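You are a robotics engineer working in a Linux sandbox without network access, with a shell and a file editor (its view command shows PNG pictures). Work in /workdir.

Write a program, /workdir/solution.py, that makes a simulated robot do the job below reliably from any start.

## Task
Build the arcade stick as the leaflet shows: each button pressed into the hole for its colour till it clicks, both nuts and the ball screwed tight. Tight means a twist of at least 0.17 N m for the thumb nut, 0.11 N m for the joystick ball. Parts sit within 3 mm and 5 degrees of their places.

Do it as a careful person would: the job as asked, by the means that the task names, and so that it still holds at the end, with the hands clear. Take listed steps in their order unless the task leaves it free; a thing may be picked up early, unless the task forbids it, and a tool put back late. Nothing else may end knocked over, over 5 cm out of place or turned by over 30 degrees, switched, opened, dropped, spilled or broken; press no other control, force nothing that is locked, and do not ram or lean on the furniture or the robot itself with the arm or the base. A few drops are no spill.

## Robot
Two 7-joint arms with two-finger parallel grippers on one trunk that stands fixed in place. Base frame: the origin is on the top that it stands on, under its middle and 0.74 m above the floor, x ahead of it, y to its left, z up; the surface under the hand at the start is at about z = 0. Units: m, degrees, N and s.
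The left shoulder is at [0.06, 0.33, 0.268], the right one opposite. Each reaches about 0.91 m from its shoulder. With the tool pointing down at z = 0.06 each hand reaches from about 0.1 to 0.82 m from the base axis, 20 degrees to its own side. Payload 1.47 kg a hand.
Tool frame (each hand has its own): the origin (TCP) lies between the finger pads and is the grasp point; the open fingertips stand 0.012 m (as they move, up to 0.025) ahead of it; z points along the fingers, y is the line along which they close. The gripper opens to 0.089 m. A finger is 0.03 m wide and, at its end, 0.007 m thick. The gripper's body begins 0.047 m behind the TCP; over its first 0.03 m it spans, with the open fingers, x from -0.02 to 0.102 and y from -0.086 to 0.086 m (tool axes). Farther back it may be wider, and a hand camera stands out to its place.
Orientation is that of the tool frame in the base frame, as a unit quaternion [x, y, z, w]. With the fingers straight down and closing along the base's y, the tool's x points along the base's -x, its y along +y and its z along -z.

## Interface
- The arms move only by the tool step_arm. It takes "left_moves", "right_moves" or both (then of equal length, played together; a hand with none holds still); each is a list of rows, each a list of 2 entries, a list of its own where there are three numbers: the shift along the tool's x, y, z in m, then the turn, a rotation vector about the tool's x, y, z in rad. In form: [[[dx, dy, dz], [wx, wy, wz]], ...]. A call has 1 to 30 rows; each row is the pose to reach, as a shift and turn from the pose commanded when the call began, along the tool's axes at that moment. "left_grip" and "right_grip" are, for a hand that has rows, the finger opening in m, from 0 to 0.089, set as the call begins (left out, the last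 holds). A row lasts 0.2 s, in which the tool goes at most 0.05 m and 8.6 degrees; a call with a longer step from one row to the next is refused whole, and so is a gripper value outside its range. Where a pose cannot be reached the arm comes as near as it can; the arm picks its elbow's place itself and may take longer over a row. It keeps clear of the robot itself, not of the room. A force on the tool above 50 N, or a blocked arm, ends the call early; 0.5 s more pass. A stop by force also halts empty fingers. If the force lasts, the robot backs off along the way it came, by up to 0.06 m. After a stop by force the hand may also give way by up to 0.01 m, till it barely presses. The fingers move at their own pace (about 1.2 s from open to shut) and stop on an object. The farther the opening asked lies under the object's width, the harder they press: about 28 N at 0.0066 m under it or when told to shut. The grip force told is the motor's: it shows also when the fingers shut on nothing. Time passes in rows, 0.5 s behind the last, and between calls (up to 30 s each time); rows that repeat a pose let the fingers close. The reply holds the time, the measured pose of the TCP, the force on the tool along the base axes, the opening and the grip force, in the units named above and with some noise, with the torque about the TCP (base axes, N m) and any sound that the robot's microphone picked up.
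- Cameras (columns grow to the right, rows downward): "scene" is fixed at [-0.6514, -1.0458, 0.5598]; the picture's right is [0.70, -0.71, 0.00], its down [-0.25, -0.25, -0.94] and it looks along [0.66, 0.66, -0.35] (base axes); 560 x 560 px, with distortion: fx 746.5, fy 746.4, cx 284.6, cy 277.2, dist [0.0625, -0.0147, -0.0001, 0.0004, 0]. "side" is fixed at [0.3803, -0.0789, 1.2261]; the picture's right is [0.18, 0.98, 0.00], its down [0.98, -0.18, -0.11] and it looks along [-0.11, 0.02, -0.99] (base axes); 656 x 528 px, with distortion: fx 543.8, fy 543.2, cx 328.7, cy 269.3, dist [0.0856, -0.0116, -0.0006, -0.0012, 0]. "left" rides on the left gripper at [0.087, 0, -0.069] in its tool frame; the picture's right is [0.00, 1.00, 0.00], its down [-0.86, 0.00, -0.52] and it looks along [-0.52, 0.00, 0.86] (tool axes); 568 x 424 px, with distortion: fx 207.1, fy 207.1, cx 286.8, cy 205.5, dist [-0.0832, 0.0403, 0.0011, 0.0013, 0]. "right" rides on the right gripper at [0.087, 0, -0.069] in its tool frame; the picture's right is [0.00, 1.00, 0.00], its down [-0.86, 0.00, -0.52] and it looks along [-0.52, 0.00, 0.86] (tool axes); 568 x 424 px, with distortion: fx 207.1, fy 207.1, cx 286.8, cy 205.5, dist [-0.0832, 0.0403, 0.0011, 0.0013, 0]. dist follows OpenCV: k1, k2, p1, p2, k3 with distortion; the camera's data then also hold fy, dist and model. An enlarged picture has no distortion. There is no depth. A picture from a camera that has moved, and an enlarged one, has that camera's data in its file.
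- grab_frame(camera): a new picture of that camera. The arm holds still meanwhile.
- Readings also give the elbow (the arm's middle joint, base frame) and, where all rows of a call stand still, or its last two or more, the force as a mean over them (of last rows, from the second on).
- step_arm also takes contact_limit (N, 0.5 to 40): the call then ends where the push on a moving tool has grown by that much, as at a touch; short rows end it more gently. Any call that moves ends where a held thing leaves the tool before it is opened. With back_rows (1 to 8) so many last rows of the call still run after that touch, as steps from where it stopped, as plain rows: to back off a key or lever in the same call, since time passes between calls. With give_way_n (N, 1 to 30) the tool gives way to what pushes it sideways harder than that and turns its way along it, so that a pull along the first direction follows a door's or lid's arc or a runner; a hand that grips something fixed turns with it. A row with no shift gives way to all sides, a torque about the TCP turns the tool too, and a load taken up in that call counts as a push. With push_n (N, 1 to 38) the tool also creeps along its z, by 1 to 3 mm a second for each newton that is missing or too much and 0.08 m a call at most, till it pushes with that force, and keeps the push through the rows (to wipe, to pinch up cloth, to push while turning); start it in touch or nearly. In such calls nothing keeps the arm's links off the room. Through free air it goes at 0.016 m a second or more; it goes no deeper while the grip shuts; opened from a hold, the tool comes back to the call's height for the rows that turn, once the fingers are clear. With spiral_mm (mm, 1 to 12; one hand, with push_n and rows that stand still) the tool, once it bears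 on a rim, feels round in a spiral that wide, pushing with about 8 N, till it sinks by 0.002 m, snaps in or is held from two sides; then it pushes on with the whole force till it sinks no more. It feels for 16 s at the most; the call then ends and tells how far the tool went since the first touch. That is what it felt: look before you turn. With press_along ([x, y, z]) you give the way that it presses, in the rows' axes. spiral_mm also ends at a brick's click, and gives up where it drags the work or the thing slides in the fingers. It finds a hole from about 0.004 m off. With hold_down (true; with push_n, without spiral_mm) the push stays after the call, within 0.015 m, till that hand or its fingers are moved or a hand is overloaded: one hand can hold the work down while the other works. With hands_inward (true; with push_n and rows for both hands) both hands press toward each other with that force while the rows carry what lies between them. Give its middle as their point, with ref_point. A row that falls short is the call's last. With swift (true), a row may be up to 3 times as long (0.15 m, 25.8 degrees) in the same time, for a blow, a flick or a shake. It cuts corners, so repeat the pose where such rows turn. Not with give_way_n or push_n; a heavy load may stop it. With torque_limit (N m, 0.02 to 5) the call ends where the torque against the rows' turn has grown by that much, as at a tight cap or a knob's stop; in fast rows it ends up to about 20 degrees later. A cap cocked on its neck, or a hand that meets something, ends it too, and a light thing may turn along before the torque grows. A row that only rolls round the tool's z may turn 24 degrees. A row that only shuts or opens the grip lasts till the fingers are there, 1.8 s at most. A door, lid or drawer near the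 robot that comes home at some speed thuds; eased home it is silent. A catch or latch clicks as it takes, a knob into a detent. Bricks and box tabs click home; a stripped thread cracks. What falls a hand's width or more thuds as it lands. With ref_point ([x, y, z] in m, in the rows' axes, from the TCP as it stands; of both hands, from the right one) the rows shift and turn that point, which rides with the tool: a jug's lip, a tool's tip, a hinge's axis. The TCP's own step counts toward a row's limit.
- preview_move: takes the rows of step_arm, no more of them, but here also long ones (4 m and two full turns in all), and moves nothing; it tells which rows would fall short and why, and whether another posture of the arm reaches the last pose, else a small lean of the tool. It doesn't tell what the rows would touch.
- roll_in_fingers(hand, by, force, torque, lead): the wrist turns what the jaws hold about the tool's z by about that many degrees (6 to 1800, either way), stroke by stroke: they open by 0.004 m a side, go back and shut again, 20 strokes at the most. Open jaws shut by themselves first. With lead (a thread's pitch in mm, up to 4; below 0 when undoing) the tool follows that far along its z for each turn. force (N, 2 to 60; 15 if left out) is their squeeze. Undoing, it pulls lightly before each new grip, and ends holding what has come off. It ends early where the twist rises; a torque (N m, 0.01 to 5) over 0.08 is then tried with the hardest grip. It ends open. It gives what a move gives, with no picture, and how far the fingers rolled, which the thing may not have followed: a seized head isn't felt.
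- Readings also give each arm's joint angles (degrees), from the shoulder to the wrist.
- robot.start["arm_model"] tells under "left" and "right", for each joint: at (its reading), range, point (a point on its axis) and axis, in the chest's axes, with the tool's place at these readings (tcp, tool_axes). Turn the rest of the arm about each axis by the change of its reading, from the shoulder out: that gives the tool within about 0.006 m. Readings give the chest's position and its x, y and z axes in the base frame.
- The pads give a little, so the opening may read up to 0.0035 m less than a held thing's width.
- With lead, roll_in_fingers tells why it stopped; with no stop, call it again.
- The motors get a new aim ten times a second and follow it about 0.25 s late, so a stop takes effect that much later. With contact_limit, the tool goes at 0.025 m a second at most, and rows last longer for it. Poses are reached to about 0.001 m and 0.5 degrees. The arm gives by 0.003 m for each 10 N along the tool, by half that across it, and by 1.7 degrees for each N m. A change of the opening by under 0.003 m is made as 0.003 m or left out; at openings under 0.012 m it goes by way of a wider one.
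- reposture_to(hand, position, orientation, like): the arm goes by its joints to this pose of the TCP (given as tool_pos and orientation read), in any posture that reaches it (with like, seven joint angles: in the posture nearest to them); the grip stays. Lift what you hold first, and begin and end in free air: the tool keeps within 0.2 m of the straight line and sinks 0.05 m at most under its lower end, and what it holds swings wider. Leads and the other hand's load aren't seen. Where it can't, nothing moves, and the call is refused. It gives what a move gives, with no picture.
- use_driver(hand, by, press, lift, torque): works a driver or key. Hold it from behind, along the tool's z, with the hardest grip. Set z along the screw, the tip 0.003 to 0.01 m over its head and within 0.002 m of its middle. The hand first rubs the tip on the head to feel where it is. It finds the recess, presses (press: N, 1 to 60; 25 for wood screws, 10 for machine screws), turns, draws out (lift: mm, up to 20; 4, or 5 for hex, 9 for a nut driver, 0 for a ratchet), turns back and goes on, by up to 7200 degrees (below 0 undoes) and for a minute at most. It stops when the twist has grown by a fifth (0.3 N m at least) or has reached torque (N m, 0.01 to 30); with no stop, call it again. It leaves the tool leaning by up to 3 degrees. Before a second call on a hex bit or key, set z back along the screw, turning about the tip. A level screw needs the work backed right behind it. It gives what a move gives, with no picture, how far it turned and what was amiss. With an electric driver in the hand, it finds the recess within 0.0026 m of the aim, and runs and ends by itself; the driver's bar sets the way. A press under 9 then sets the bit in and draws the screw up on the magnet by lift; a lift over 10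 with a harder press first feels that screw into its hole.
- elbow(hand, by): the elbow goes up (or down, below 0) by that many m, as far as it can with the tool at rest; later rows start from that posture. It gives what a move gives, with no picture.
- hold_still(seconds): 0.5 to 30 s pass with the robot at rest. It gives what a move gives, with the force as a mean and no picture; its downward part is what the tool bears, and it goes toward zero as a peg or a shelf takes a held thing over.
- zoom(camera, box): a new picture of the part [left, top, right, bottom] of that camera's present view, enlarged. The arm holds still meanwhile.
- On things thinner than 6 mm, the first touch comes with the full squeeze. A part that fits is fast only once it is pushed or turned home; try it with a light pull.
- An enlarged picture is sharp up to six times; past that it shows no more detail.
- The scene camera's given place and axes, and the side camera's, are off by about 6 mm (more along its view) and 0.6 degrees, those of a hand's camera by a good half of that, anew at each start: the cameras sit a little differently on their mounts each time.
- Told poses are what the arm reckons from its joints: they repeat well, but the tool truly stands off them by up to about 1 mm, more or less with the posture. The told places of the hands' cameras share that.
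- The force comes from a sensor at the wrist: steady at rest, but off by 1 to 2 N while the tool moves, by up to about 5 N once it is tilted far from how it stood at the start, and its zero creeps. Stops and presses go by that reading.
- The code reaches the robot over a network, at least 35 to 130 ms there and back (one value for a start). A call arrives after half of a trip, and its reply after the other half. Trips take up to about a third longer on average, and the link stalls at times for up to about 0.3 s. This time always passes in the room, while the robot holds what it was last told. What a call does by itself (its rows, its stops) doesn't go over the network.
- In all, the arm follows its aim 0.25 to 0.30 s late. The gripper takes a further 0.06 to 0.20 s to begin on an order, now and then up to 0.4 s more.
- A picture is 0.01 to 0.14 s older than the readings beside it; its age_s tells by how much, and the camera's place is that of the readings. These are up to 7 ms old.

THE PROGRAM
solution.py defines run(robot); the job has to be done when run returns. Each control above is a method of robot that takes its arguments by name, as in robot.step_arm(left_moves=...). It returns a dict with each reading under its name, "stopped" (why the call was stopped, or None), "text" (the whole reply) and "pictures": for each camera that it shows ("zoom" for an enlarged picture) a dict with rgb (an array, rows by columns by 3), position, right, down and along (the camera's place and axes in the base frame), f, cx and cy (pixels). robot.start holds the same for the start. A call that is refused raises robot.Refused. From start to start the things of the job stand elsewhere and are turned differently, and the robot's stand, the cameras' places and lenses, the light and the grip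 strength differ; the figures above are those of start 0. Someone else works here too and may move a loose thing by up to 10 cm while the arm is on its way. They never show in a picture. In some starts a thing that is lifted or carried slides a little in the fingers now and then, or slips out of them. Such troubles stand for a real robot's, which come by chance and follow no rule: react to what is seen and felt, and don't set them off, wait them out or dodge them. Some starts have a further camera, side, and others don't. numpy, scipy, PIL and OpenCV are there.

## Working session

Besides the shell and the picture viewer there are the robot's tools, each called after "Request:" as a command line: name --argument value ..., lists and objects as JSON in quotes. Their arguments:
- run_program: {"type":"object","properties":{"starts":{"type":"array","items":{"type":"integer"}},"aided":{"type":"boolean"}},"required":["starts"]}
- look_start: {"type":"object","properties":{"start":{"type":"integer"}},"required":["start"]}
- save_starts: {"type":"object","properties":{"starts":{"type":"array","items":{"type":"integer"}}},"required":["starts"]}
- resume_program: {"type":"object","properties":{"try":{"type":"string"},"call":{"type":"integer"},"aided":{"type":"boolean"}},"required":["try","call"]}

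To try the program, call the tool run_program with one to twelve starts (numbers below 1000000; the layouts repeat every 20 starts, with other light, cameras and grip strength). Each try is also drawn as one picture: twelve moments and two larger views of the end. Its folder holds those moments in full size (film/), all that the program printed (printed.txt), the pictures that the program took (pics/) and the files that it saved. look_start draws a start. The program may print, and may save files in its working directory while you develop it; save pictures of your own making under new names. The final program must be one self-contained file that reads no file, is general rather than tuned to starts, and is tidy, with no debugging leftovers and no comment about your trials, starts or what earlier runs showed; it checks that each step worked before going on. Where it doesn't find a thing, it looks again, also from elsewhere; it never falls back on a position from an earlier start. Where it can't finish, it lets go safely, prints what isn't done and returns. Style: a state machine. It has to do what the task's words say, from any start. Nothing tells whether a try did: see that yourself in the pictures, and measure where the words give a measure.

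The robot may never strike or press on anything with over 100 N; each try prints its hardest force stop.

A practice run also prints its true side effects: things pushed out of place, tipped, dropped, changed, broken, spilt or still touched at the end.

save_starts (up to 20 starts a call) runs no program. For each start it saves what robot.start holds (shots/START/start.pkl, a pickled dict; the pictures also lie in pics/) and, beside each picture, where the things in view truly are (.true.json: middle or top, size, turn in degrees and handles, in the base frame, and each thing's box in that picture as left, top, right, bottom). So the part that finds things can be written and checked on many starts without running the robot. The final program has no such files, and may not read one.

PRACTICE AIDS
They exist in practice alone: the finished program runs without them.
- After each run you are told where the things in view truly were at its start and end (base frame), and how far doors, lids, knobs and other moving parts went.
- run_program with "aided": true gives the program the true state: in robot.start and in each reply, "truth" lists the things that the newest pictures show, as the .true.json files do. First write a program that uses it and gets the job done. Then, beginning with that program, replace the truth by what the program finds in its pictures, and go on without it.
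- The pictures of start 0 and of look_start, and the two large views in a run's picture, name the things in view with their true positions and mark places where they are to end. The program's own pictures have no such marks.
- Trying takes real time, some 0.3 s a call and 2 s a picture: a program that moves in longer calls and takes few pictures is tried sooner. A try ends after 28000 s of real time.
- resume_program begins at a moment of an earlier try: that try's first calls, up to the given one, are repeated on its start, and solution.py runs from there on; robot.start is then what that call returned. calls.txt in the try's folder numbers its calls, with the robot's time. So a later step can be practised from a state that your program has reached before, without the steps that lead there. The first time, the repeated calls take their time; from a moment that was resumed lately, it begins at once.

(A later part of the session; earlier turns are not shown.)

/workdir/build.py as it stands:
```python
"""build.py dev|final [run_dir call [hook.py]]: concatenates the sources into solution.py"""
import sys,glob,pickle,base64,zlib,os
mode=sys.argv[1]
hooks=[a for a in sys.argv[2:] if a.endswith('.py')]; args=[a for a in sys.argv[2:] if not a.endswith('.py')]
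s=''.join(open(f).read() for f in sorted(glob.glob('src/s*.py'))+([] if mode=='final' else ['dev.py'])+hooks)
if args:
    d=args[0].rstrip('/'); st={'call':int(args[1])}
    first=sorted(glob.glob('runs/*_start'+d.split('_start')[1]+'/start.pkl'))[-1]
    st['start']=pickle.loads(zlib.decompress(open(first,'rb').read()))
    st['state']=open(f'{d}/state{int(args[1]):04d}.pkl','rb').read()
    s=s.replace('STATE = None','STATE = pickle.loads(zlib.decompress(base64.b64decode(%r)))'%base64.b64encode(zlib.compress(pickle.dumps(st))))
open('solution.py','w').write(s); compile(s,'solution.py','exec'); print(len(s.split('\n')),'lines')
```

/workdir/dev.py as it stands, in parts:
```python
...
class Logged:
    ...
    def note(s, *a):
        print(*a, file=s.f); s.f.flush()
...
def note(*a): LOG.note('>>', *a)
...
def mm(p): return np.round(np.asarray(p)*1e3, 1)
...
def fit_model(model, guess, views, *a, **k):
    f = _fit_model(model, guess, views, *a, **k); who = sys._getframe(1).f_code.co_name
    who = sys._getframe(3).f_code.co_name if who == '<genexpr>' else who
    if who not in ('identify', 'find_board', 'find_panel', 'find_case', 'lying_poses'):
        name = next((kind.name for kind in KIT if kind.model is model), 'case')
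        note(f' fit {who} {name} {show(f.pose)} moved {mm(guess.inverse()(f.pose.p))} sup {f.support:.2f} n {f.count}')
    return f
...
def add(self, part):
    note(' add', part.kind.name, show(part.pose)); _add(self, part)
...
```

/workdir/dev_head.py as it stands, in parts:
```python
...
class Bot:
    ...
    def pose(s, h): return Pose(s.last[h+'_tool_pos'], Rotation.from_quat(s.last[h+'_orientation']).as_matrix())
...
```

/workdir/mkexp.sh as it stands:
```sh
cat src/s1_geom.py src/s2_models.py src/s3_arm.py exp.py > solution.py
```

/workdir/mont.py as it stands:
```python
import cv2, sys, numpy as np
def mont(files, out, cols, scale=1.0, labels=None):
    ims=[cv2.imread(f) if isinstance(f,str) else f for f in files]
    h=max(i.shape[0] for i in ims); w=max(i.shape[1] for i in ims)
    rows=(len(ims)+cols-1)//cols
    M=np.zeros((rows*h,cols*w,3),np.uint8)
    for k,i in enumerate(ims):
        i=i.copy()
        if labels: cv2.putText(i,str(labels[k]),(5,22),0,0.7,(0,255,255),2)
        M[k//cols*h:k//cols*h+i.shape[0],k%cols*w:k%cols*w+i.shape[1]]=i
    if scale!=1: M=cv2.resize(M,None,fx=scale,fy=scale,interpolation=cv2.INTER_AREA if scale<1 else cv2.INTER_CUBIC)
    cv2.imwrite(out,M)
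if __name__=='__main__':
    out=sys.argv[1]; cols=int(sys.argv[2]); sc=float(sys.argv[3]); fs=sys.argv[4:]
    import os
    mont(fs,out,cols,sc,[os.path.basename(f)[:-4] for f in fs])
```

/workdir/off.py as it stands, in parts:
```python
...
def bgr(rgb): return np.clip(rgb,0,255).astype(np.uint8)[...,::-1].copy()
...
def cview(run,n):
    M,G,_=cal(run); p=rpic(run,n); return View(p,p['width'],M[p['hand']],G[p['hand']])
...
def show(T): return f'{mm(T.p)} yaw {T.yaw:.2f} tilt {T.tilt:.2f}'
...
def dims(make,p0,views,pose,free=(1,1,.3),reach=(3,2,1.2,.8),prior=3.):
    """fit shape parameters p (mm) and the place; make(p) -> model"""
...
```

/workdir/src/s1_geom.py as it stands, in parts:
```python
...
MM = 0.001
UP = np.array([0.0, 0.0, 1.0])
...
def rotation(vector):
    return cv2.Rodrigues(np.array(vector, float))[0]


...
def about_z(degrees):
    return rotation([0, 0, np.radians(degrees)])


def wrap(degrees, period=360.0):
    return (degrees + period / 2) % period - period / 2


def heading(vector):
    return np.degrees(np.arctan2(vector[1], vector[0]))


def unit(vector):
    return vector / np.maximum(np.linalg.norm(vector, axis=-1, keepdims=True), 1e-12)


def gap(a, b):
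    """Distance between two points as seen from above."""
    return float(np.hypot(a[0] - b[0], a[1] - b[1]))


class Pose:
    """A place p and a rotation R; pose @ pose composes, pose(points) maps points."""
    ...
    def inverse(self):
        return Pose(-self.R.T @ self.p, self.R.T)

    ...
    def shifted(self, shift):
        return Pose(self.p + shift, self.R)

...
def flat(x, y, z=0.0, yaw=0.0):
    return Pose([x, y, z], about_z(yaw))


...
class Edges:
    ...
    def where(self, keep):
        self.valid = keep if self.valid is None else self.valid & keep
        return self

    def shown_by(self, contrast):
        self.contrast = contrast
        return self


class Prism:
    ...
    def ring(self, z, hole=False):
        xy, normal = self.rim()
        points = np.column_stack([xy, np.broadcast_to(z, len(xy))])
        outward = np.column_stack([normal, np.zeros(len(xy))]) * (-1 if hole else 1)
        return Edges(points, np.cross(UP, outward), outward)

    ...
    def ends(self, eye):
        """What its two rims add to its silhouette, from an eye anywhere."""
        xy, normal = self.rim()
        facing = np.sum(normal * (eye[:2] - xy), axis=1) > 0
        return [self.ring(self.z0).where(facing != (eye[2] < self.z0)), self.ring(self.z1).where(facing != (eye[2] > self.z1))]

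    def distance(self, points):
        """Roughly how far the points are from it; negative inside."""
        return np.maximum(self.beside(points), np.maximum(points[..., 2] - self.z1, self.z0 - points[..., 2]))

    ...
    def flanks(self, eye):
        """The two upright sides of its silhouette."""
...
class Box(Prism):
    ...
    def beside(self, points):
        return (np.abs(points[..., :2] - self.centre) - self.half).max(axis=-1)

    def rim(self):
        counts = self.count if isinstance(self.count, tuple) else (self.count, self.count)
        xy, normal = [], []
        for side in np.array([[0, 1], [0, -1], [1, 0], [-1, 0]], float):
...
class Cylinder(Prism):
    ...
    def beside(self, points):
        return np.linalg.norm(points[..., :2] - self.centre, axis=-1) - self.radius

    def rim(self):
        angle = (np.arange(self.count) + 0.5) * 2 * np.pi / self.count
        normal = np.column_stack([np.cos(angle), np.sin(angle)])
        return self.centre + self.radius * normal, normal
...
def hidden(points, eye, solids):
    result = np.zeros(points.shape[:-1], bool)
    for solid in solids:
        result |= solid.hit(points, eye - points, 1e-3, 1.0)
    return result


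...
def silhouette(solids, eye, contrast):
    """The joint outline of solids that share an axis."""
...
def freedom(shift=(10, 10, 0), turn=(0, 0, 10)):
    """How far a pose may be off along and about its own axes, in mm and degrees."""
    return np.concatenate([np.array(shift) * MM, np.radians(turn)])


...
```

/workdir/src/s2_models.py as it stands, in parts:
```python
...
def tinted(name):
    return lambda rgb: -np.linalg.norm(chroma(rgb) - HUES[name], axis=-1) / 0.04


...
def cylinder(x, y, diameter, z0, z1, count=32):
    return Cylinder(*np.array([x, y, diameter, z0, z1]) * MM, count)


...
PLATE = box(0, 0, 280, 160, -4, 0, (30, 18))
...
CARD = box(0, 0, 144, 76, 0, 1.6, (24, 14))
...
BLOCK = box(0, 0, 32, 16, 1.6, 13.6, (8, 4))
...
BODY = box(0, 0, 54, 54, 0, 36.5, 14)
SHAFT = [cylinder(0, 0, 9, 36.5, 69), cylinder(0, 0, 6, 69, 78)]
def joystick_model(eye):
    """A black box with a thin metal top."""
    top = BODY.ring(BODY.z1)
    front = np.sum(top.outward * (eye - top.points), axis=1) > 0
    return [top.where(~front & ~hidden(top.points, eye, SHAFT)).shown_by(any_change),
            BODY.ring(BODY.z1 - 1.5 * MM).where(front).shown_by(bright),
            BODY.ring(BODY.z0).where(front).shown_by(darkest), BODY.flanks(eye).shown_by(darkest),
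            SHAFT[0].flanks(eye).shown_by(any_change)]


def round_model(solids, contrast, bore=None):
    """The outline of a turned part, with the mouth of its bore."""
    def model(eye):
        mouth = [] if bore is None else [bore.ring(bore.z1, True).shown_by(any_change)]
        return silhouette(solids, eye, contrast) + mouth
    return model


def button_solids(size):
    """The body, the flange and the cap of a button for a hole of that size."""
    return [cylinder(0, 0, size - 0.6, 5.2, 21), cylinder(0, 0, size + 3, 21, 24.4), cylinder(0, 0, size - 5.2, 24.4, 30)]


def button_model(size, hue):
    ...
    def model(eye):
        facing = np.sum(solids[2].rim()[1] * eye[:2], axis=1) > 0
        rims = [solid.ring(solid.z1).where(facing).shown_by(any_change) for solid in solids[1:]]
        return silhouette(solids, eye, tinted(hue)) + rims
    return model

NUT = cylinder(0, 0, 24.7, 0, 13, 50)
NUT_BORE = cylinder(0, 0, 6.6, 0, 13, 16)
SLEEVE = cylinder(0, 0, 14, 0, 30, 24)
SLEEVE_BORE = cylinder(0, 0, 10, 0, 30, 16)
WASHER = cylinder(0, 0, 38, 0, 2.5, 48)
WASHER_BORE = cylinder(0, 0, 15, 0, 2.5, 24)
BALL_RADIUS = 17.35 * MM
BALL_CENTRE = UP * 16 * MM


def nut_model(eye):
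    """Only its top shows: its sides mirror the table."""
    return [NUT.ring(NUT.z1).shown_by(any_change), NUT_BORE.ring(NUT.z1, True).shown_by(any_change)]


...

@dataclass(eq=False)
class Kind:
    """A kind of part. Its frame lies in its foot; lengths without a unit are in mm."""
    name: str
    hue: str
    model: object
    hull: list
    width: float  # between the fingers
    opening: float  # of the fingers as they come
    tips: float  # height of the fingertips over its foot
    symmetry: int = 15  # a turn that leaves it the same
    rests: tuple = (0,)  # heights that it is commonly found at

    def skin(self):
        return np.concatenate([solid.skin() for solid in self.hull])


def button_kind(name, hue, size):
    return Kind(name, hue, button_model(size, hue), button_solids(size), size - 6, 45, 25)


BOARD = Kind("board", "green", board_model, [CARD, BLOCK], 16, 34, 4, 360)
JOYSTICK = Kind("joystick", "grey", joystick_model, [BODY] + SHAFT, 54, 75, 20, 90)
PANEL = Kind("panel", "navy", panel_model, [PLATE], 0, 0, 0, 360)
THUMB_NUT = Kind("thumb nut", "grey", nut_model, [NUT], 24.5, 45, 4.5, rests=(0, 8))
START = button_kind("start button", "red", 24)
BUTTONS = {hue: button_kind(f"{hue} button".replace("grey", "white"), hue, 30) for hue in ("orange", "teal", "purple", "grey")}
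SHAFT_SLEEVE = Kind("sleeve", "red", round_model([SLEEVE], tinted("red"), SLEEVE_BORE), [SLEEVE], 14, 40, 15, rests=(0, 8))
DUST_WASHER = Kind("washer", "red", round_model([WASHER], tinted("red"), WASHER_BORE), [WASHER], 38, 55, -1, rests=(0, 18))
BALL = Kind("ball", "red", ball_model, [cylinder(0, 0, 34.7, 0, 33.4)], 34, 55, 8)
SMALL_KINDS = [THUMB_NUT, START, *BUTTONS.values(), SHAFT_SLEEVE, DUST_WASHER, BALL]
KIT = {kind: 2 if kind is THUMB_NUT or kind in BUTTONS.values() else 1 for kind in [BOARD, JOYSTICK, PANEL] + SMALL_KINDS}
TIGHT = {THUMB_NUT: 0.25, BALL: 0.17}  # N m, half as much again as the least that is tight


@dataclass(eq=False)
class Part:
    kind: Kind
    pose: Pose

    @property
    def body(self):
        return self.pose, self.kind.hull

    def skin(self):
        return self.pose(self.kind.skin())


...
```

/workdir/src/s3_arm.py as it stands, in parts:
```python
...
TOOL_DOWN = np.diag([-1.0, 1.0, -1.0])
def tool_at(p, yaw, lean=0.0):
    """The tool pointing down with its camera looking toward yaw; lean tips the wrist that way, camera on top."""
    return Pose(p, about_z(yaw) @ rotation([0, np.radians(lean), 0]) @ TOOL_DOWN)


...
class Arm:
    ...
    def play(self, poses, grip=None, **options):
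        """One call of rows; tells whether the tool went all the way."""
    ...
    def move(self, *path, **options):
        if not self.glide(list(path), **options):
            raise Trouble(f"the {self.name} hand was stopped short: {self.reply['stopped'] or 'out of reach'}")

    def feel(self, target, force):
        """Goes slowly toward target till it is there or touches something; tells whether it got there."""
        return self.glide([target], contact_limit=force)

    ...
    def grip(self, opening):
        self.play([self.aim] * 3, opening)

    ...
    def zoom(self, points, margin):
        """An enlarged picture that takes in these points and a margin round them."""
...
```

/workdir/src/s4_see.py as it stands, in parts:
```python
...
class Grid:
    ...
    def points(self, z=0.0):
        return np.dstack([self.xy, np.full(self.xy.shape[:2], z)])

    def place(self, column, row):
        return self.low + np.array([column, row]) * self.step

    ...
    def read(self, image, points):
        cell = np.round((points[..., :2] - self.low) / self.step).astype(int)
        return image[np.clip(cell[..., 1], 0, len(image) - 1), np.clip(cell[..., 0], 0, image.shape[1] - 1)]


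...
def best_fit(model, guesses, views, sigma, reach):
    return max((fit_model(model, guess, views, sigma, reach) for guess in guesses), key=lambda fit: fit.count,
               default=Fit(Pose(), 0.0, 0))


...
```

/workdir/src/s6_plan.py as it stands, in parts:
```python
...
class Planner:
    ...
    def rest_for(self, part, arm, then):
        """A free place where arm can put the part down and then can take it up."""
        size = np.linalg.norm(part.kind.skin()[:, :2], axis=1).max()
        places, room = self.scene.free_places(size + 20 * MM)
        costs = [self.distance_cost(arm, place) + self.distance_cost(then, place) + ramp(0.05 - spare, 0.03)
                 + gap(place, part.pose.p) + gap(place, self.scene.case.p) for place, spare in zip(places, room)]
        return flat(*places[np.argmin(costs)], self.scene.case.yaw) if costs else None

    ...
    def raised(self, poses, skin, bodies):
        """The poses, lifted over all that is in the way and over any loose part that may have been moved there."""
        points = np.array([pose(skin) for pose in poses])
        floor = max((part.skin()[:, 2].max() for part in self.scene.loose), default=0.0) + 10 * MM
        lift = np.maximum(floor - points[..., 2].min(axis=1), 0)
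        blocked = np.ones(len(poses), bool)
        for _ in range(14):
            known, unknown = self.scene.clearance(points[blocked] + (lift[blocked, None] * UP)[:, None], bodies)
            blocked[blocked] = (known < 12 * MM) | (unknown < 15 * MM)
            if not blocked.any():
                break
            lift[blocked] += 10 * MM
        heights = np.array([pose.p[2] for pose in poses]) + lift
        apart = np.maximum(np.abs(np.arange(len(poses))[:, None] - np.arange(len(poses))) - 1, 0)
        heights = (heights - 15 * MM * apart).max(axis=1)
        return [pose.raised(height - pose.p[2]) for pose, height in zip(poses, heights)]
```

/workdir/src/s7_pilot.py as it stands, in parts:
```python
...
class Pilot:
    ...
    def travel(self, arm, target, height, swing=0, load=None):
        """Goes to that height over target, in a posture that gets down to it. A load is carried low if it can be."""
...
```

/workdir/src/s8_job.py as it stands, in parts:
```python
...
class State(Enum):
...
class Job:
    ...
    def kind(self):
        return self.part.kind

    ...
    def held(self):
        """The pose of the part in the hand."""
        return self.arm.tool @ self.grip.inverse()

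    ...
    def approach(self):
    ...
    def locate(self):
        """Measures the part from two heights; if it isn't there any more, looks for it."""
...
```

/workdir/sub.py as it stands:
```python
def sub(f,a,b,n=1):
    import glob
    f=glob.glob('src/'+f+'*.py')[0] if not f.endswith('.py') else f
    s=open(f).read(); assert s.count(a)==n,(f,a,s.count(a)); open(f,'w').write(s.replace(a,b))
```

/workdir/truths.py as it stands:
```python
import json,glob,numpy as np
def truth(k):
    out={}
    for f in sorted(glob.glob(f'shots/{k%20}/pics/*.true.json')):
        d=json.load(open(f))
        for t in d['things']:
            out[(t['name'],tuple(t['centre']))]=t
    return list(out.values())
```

View /workdir/my/a.png

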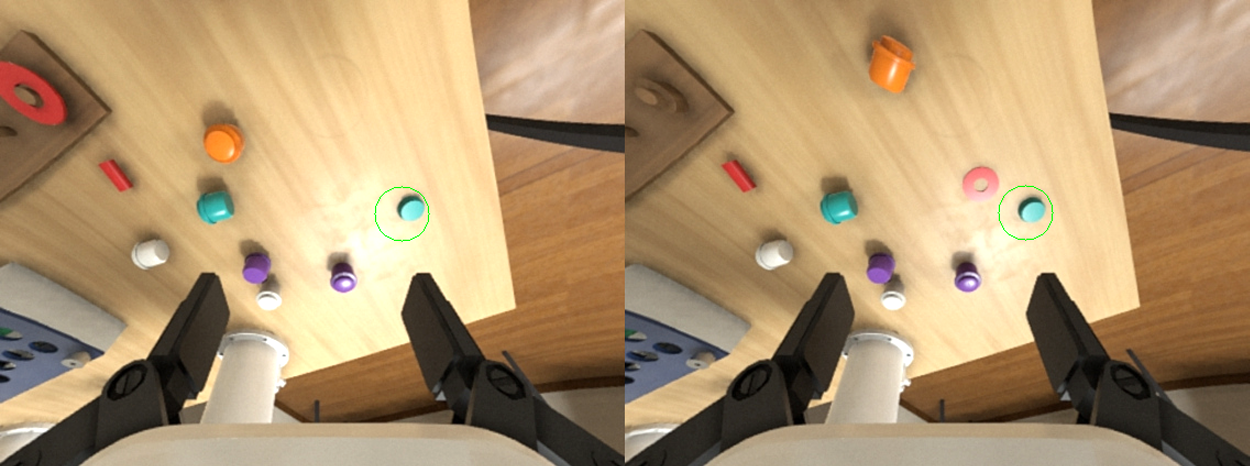

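```bash
cd /workdir; cat > h2.py <<'E'

def HOOK(job):
    parts = [p for p in job.scene.loose if p.kind in SMALL_KINDS and p.kind is not DUST_WASHER and gap(p.pose.p, job.arms[1].base) > 0.2]
    for n, part in enumerate(parts):
      for H in (6, 10, 15, 22):
        try:
            arm = job.arms[1]
            rest = job.planner.rest_for(part, arm, arm) if H == 6 else flat(*part.pose.p[:2])
            moves = [m for m in job.planner.moves(part, rest, False, [arm]) if m.grasp.can_seat]
            job.move, job.part = moves[0], part
            part.pose, job.goal = job.move.start, job.move.goal
            if H == 6: job.approach(); job.locate()
            else: arm.move((part.pose @ job.move.grasp.tool).raised(0.012))
            job.scene.loose.remove(part)
            arm.feel(part.pose @ job.move.grasp.tool, 6); arm.grip(0); job.grip = job.move.grasp.tool
            end = job.target @ job.grip
            d = unit(np.cross(UP, end.p - arm.base)) * 0.016 * (1 if H in (6, 15) else -1)
            if H == 6:
                arm.move(arm.aim.raised(0.03)); job.pilot.travel(arm, end.shifted(-2 * d), H * MM, 0, (part, job.grip))
            else: arm.move(arm.aim.raised(H * MM))
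            at = job.held.p
            arm.play([arm.aim.shifted(d * k) for k in (1, 2, 3, 4)], (part.kind.opening + 15) * MM)
            job.grip = None
            arm.move(arm.aim.raised(0.06))
            v = arm.zoom(at * [1, 1, 0] + d * 2, 0.05)
            fits = [fit_model(part.kind.model, flat(*(at + d * k)[:2]), [v], freedom((8, 8, 1), (0, 0, 0)), 8 * MM) for k in (0.5, 1.2, 2)]
            f = max(fits, key=lambda f: f.count)
            note('DROP', part.kind.name, H, 'went', mm(f.pose.p - at * [1, 1, 0]), f'sup {f.support:.2f} pic {LOG.n}')
            part = Part(part.kind, f.pose); job.scene.add(part)
            if f.support < 0.7: break
        except Trouble as e: note('hook trouble', e); break
    job.state = State.DONE
E
python3 build.py dev runs/025_start40 303 h2.py
```

```text
2107 lines
```

Request:
resume_program --try "runs/025_start40" --call 303

```text
start 40: the program ran to its end; ended at 895 s after 223 calls; force stops 0; side effects: none; picture: runs/029_start40/film.png
truly, at the start (base frame, m): circuit board middle [0.506, 0.297, 0.017], turned -131.0 degrees; joystick unit middle [0.477, -0.035, 0.039], turned -14.0 degrees; button panel middle [0.27, 0.296, 0.026], turned -108.0 degrees; shaft sleeve middle [0.459, -0.187, 0.023], turned -28.0 degrees; dust washer middle [0.454, -0.425, 0.019], turned -90.0 degrees; thumb nut middle [0.3, -0.307, 0.007], turned 4.0 degrees; thumb nut middle [0.377, -0.319, 0.007], turned -135.0 degrees; orange arcade button middle [0.351, -0.532, 0.015], turned -153.0 degrees; teal arcade button middle [0.132, 0.022, 0.015], turned -54.0 degrees; white arcade button middle [0.135, -0.065, 0.015], turned -141.0 degrees; purple arcade button middle [0.175, -0.239, 0.015],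 turned -50.0 degrees; teal arcade button middle [0.388, -0.26, 0.015], turned 61.0 degrees; purple arcade button middle [0.151, -0.55, 0.015], turned 78.0 degrees; orange arcade button middle [0.623, -0.377, 0.015], turned -5.0 degrees; white arcade button middle [0.171, -0.451, 0.015], turned -15.0 degrees; start button middle [0.428, -0.108, 0.015], turned -42.0 degrees
truly, at the end (base frame, m): circuit board middle [0.298, -0.091, 0.018], turned -90.0 degrees; joystick unit middle [0.291, 0.035, 0.047], turned 90.0 degrees; button panel middle [0.299, -0.051, 0.048], turned -90.0 degrees; shaft sleeve middle [0.548, -0.397, 0.007], turned 171.0 degrees; dust washer middle [0.454, -0.425, 0.019], turned -90.0 degrees; thumb nut middle [0.361, 0.071, 0.057], turned 110.0 degrees; thumb nut middle [0.236, -0.172, 0.057], turned -77.0 degrees; orange arcade button middle [0.489, -0.684, 0.015], turned -138.0 degrees; teal arcade button middle [0.338, -0.401, 0.016], turned 161.0 degrees; white arcade button middle [0.228, -0.617, 0.016], turned 132.0 degrees; purple arcade button middle [0.175, -0.239, 0.015], turned -50.0 degrees; teal arcade button middle [0.257, -0.496, 0.015], turned 22.0 degrees; purple arcade button middle [0.232, -0.419, 0.015], turned -164.0 degrees; orange arcade button middle [0.476, -0.574, 0.016], turned -24.0 degrees; white arcade button middle [0.171, -0.451, 0.015], turned -15.0 degrees; start button middle [0.588, -0.465, 0.013], turned -134.0 degrees
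calls 526 time 895s cpu 14s hues ['orange', 'teal', 'grey', 'purple', 'teal', 'purple', 'orange', 'grey']
```

```bash
cd /workdir; grep -E "DROP|hook" runs/029_start40/log.txt | cut -c8-100; python3 - <<'E'
import re,cv2
from mont import mont
ims=[];lab=[]
for l in open('runs/029_start40/log.txt'):
    if 'DROP' in l:
        n=int(l.split()[-1]); ims.append(cv2.imread(f'runs/029_start40/p{n:04d}.jpg')); lab.append(l[8:].split('went')[0].replace('button',''))
mont(ims,'my/a.png',7,0.32,lab)
E
```

```text
 teal button 6 went [17.4 30.7  0.2] sup 0.32 pic 320
 sleeve 6 went [ 0.7  1.1 -0.8] sup 0.97 pic 337
 sleeve 10 went [ -3.6 -33.6  -0.1] sup 0.10 pic 344
 start button 6 went [ 1.3  3.8 -0.3] sup 0.78 pic 361
 start button 10 went [-2.9  3.6  0.5] sup 0.90 pic 368
 start button 15 went [11.6 36.8  0.2] sup 0.32 pic 375
 white button 6 went [ 1.6  2.9 -0.8] sup 0.70 pic 393
 white button 10 went [-6.5 -9.   0.2] sup 0.89 pic 400
 white button 15 went [ 3.7 -2.2 -0.1] sup 0.11 pic 407
 orange button 6 went [6.  7.5 0.2] sup 0.88 pic 423
 orange button 10 went [-13.5 -11.   -0.2] sup 0.91 pic 430
 orange button 15 went [-3.4  1.2  0.2] sup 0.11 pic 437
 ball 6 went [26.1 25.6  0.2] sup 0.96 pic 456
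 ball 10 went [-24.3 -16.6   0.3] sup 1.00 pic 463
 ball 15 went [5.6 5.7 0. ] sup 0.00 pic 470
 teal button 6 went [ 7.   9.9 -0.6] sup 0.63 pic 487
 orange button 6 went [-2.4  1.7 -0.5] sup 0.64 pic 503
 purple button 6 went [-0.8  3.  -0.5] sup 0.78 pic 519
 purple button 10 went [ -8.  -11.    0.2] sup 0.70 pic 526
```

View /workdir/my/a.png

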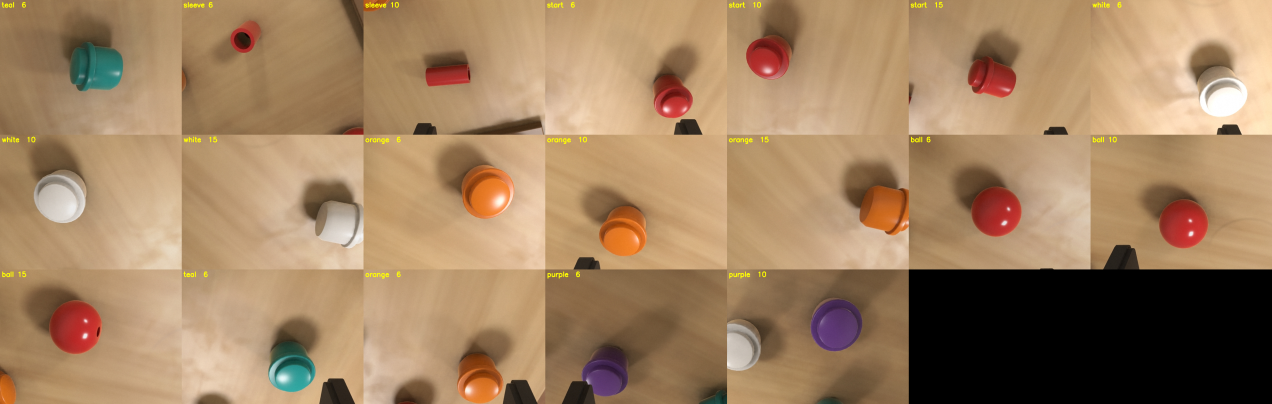

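```bash
cd /workdir
python3 - <<'E'
exec(open('off.py').read())
ims=[bgr(cview('027_start65',509).rgb),bgr(cview('027_start71',147).rgb)]
mont(ims,'my/a.png',2,1.0)
# dims of a lying button
def make(p):
    sol=[cylinder(0,0,p[0],0,0.2),cylinder(0,0,p[1],p[2],p[3]),cylinder(0,0,p[4],p[3],p[5]),cylinder(0,0,p[6],p[5],p[7])]
    return lambda eye: silhouette(sol,eye,tinted(H))
for n,H,at,p0 in ((324,'teal',(.307,-.48),0),(427,'orange',(.455,-.603),0),(407,'grey',(.301,-.367),0),(530,'purple',(.13,-.574),0),(386,'red',(.562,-.498),-6)):
    v=cview('028_start40',n); p=np.array([23+p0,29.4+p0,4,21,33+p0,24.4,24.8+p0,30]); m=make(p)
    gs=[Pose([*at,.016+p0/2000],about_z(y)@rotation([0,np.radians(84),0]))@Pose([0,0,-.015]) for y in range(0,360,30)]
    f=best_fit(m,gs,[v],freedom((2,4,4),(10,4,0)),5*MM)
    print(H,show(f.pose),f.support,f.count,mm(f.pose(f.pose.inverse()(f.pose.p)+[0,0,.015])), dims(make,p,[v],f.pose,free=(.1,1,.3))[::2])
E
```

```text
teal [ 301.52 -495.69   13.31] yaw 90.46 tilt 84.57 0.9206349206349206 58 [ 306.   -481.45   14.73] (array([24.4 , 29.43,  4.24, 20.45, 33.25, 24.11, 24.63, 29.41]), np.float64(0.02950628486399416))
orange [ 467.57 -592.51   13.33] yaw -149.67 tilt 83.45 0.45918367346938777 45 [ 455.71 -601.53   15.04] (array([25.32, 29.42,  3.15, 20.19, 32.83, 23.79, 24.32, 29.2 ]), np.float64(0.05956740300756415))
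grey [ 297.23 -381.63   14.33] yaw 60.16 tilt 84.07 0.6122448979591837 60 [ 301.14 -367.23   15.88] (array([25.17, 29.51,  4.  , 20.58, 33.32, 23.99, 25.  , 29.55]), np.float64(0.051596942017222674))
purple [ 131.07 -558.28   14.24] yaw -90.14 tilt 83.74 0.6794871794871795 53 [ 129.49 -573.11   15.88] (array([24.83, 29.42,  3.13, 20.26, 33.03, 23.97, 25.03, 29.57]), np.float64(0.035211875174832555))
red [ 564.69 -482.77    8.99] yaw -91.31 tilt 82.11 0.5408163265306123 53 [ 561.96 -497.37   11.05] (array([19.18, 23.55,  2.63, 20.48, 27.06, 23.17, 17.92, 28.74]), np.float64(0.09851701228747092))
```

View /workdir/my/a.png

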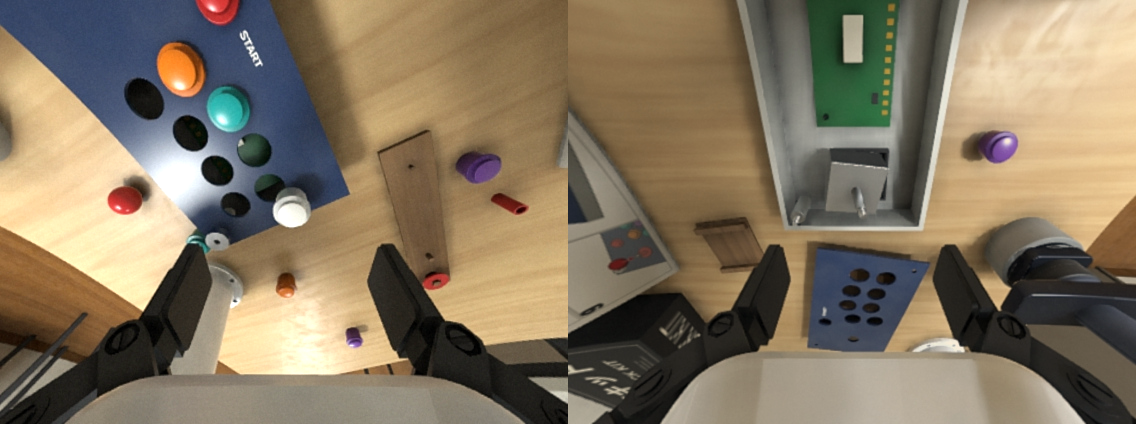

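```bash
cd /workdir; mkdir -p bak; cp -r src bak/src_027; python3 - <<'E'
from sub import sub
# ---- geometry
sub('s1','''def wrap(degrees''','''def tipped(yaw, tilt):
    """The rotation whose z axis leans by tilt toward yaw, with its y axis level."""
    return about_z(yaw) @ rotation([0, np.radians(tilt), 0])


def wrap(degrees''')
sub('s1','''    def distance(self, points):''','''    def grown(self, margin):
        raise NotImplementedError

    def distance(self, points):''')
sub('s1','''        return (np.abs(points[..., :2] - self.centre) - self.half).max(axis=-1)
''','''        return (np.abs(points[..., :2] - self.centre) - self.half).max(axis=-1)

    def grown(self, margin):
        return Box(*self.centre, *(2 * (self.half + margin)), self.z0 - margin, self.z1 + margin)
''')
sub('s1','''        return np.linalg.norm(points[..., :2] - self.centre, axis=-1) - self.radius
''','''        return np.linalg.norm(points[..., :2] - self.centre, axis=-1) - self.radius

    def grown(self, margin):
        return Cylinder(*self.centre, 2 * (self.radius + margin), self.z0 - margin, self.z1 + margin)
''')
sub('s3','Pose(p, about_z(yaw) @ rotation([0, np.radians(lean), 0]) @ TOOL_DOWN)','Pose(p, tipped(yaw, lean) @ TOOL_DOWN)')
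# ---- models
sub('s2','''    top = BODY.ring(BODY.z1)
    front =''','''    if eye[2] < BODY.z1 + 10 * MM:
        shaft = SHAFT[0].flanks(eye)
        return ([edges.shown_by(darkest) for edges in BODY.ends(eye) + [BODY.flanks(eye)]]
                + [shaft.where(~hidden(shaft.points, eye, [BODY])).shown_by(any_change)])
    top = BODY.ring(BODY.z1)
    front =''')
sub('s2','''        mouth = [] if bore is None else [bore.ring(bore.z1, True).shown_by(any_change)]
        return silhouette(solids, eye, contrast) + mouth
''','''        return silhouette(solids, eye, contrast) + [face_ring(bore, eye, True)]
''')
sub('s2','''def round_model(solids, contrast, bore=None):''','''def face_ring(solid, eye, hole=False):
    """The rim of the end that faces the eye, if that shows well."""
    z, side = (solid.z1, 1) if eye[2] > solid.z1 else (solid.z0, -1)
    shows = side * unit(eye - UP * z)[2] > 0.3
    return solid.ring(z, hole).where(np.full(solid.count, shows)).shown_by(any_change)


def round_model(solids, contrast, bore):''')
sub('s2','''    """The body, the flange and the cap of a button for a hole of that size."""
    return [cylinder(0, 0, size - 0.6, 5.2, 21), cylinder(0, 0, size + 3, 21, 24.4), cylinder(0, 0, size - 5.2, 24.4, 30)]
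''','''    """The body, the flange, the cap and the sole of a button for a hole of that size."""
    return [cylinder(0, 0, size - 0.6, 4.2, 21), cylinder(0, 0, size + 3, 21, 24.4),
            cylinder(0, 0, size - 5.2, 24.4, 30), cylinder(0, 0, size - 5.4, 0.2, 0.4)]
''')
sub('s2','''        facing = np.sum(solids[2].rim()[1] * eye[:2], axis=1) > 0
        rims = [solid.ring(solid.z1).where(facing).shown_by(any_change) for solid in solids[1:]]
        return''','''        facing = np.sum(solids[0].rim()[1] * eye[:2], axis=1) > 0
        rims = [face_ring(solid, eye).where(facing) for solid in (solids[1:3] if eye[2] > 15 * MM else solids[1::2])]
        return''')
sub('s2','''NUT = cylinder(0, 0, 24.7, 0, 13, 50)
''','''NUT = cylinder(0, 0, 24.7, 4, 13, 50)
NUT_COLLAR = cylinder(0, 0, 18, 0, 4)
''')
sub('s2','''BALL_CENTRE = UP * 16 * MM
''','''BALL_CENTRE = UP * 16 * MM
BALL_HULL = [cylinder(0, 0, 34.7, 9, 23), cylinder(0, 0, 28, 4, 28), cylinder(0, 0, 17, 0, 33.4)]
''')
sub('s2','''    """Only its top shows: its sides mirror the table."""
    return [NUT.ring(NUT.z1).shown_by(any_change), NUT_BORE.ring(NUT.z1, True).shown_by(any_change)]
''','''    """Mainly the end that faces the eye shows: its sides mirror the table."""
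    if unit(eye)[2] > 0.6:
        return [face_ring(NUT, eye), face_ring(NUT_BORE, eye, True)]
    if unit(eye)[2] < -0.6:
        rim = face_ring(NUT, eye)
        return [rim.where(~hidden(rim.points, eye, [NUT_COLLAR])), face_ring(NUT_COLLAR, eye), face_ring(NUT_BORE, eye, True)]
    return silhouette([NUT, NUT_COLLAR], eye, any_change) + [face_ring(NUT_BORE, eye, True)]
''')
s=open('src/s2_models.py').read()
a=s.index('@dataclass(eq=False)\nclass Kind'); b=s.index('SMALL_KINDS = ')
s=s[:a]+'''@dataclass(eq=False)
class Kind:
    """A kind of part. Its frame lies in its foot; lengths without a unit are in mm."""
    name: str
    hue: str
    model: object
    hull: list  # the main solid first
    width: float = 0  # between the fingers, in the grip that seats it
    tips: float = 0  # height of the fingertips over its foot, in that grip
    girth: float = 0  # between the fingers, in a leaning grip
    waist: float = 0  # height at which that grip takes it
    symmetry: int = 15  # a turn that leaves it the same
    rests: tuple = (0,)  # heights that it is commonly found at
    lying: float = 90  # its tilt when it lies on its side

    def __post_init__(self):
        self.skin = np.concatenate([solid.skin() for solid in self.hull])
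        self.middle = UP * (self.hull[0].z0 + self.hull[0].z1) / 2

    def resting(self, place, yaw=0.0, tilt=0.0):
        """Its pose when it rests on place."""
        R = tipped(yaw, tilt)
        return Pose(place - np.append((R @ self.middle)[:2], (self.skin @ R[2]).min()), R)

    def same_poses(self, pose):
        """The poses that can't be told from this one."""
        if self in SMALL_KINDS and 2 < pose.tilt < 178:
            pose = Pose(pose.p, tipped(heading(pose.R[:, 2]), pose.tilt))
        return [pose @ flat(0, 0, 0, yaw) for yaw in range(0, 360, self.symmetry)]


def button_kind(name, hue, size):
    return Kind(name, hue, button_model(size, hue), button_solids(size), size - 6, 25, size + 3, 22.7, lying=84)


BOARD = Kind("board", "green", board_model, [CARD, BLOCK], 16, 4, symmetry=360)
JOYSTICK = Kind("joystick", "grey", joystick_model, [BODY] + SHAFT, 54, 20, 54, 22, symmetry=90)
PANEL = Kind("panel", "navy", panel_model, [PLATE], symmetry=360)
THUMB_NUT = Kind("thumb nut", "grey", nut_model, [NUT, NUT_COLLAR], 24.5, 4.5, 24.5, 8.5, rests=(0, 8))
START = button_kind("start button", "red", 24)
BUTTONS = {hue: button_kind(f"{hue} button".replace("grey", "white"), hue, 30) for hue in ("orange", "teal", "purple", "grey")}
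SHAFT_SLEEVE = Kind("sleeve", "red", round_model([SLEEVE], tinted("red"), SLEEVE_BORE), [SLEEVE], 14, 15, 14, 20, rests=(0, 8))
DUST_WASHER = Kind("washer", "red", round_model([WASHER], tinted("red"), WASHER_BORE), [WASHER], 38, -1, 38, 1.5, rests=(0, 18))
BALL = Kind("ball", "red", ball_model, BALL_HULL, 34, 8, 34, 16)
'''+s[b:]
s=s.replace('''    def skin(self):
        return self.pose(self.kind.skin())
''','''    @property
    def skin(self):
        return self.pose(self.kind.skin)
''')
open('src/s2_models.py','w').write(s)
E
sed -i 's/kind\.skin()/kind.skin/g; s/part\.skin()/part.skin/g' src/s[4-8]*.py; grep -n "skin()" src/*.py | cut -c1-140
cat > t1.py <<'E'
exec(open('off.py').read())
# upright buttons: which foot height fits best
import itertools
L=open('runs/026_start40/log.txt').read().split('\n'); cases=[]
for i,l in enumerate(L):
    m=re.match(r'>>  fit (locate|measure_grip) (\w+) button \[(.*?)\] yaw (\S+) tilt 0',l)
    if m and 'zoom' in L[i-1]:
        cases.append((m[1],m[2],flat(*np.array(m[3].split(),float)*MM),int(L[i-1].split()[0][1:])))
V={c[3]:cview('026_start40',c[3]) for c in cases}
for z,cap in ((5.2,30),(4.2,30),(3.4,30),(4.2,29.4),(3.4,29.4)):
    def button_solids(size): return [cylinder(0, 0, size - 0.6, z, 21), cylinder(0, 0, size + 3, 21, 24.4),cylinder(0, 0, size - 5.2, 24.4, cap), cylinder(0, 0, size - 5.4, 0.2, 0.4)]
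    out={}
    for w,h,p,n in cases:
        f=fit_model(button_model(24 if h=='start' else 30,{'white':'grey','start':'red'}.get(h,h)),p,[V[n]],freedom((4,4,3),(0,0,0)),3*MM)
        out.setdefault(w,[]).append((f.support,f.pose.p[2]*1e3 if w=='locate' else (f.pose.p[2]-p.p[2])*1e3))
    print(z,cap,{w:(np.round(np.mean(v,0),2),np.round(np.min(v,0)[0],2)) for w,v in out.items()})
E
python3 t1.py
```

```text
src/s1_geom.py:306:    return np.concatenate([solid.skin() for solid in solids])
src/s2_models.py:207:        self.skin = np.concatenate([solid.skin() for solid in self.hull])
5.2 30 {'locate': (array([ 0.85, -0.12]), np.float64(0.69)), 'measure_grip': (array([ 0.67, -0.27]), np.float64(0.51))}
4.2 30 {'locate': (array([ 0.83, -0.6 ]), np.float64(0.67)), 'measure_grip': (array([ 0.72, -0.61]), np.float64(0.51))}
3.4 30 {'locate': (array([ 0.77, -0.74]), np.float64(0.61)), 'measure_grip': (array([ 0.77, -1.32]), np.float64(0.52))}
4.2 29.4 {'locate': (array([ 0.82, -0.63]), np.float64(0.68)), 'measure_grip': (array([0.73, 0.4 ]), np.float64(0.53))}
3.4 29.4 {'locate': (array([ 0.78, -0.96]), np.float64(0.63)), 'measure_grip': (array([ 0.83, -0.16]), np.float64(0.54))}
```

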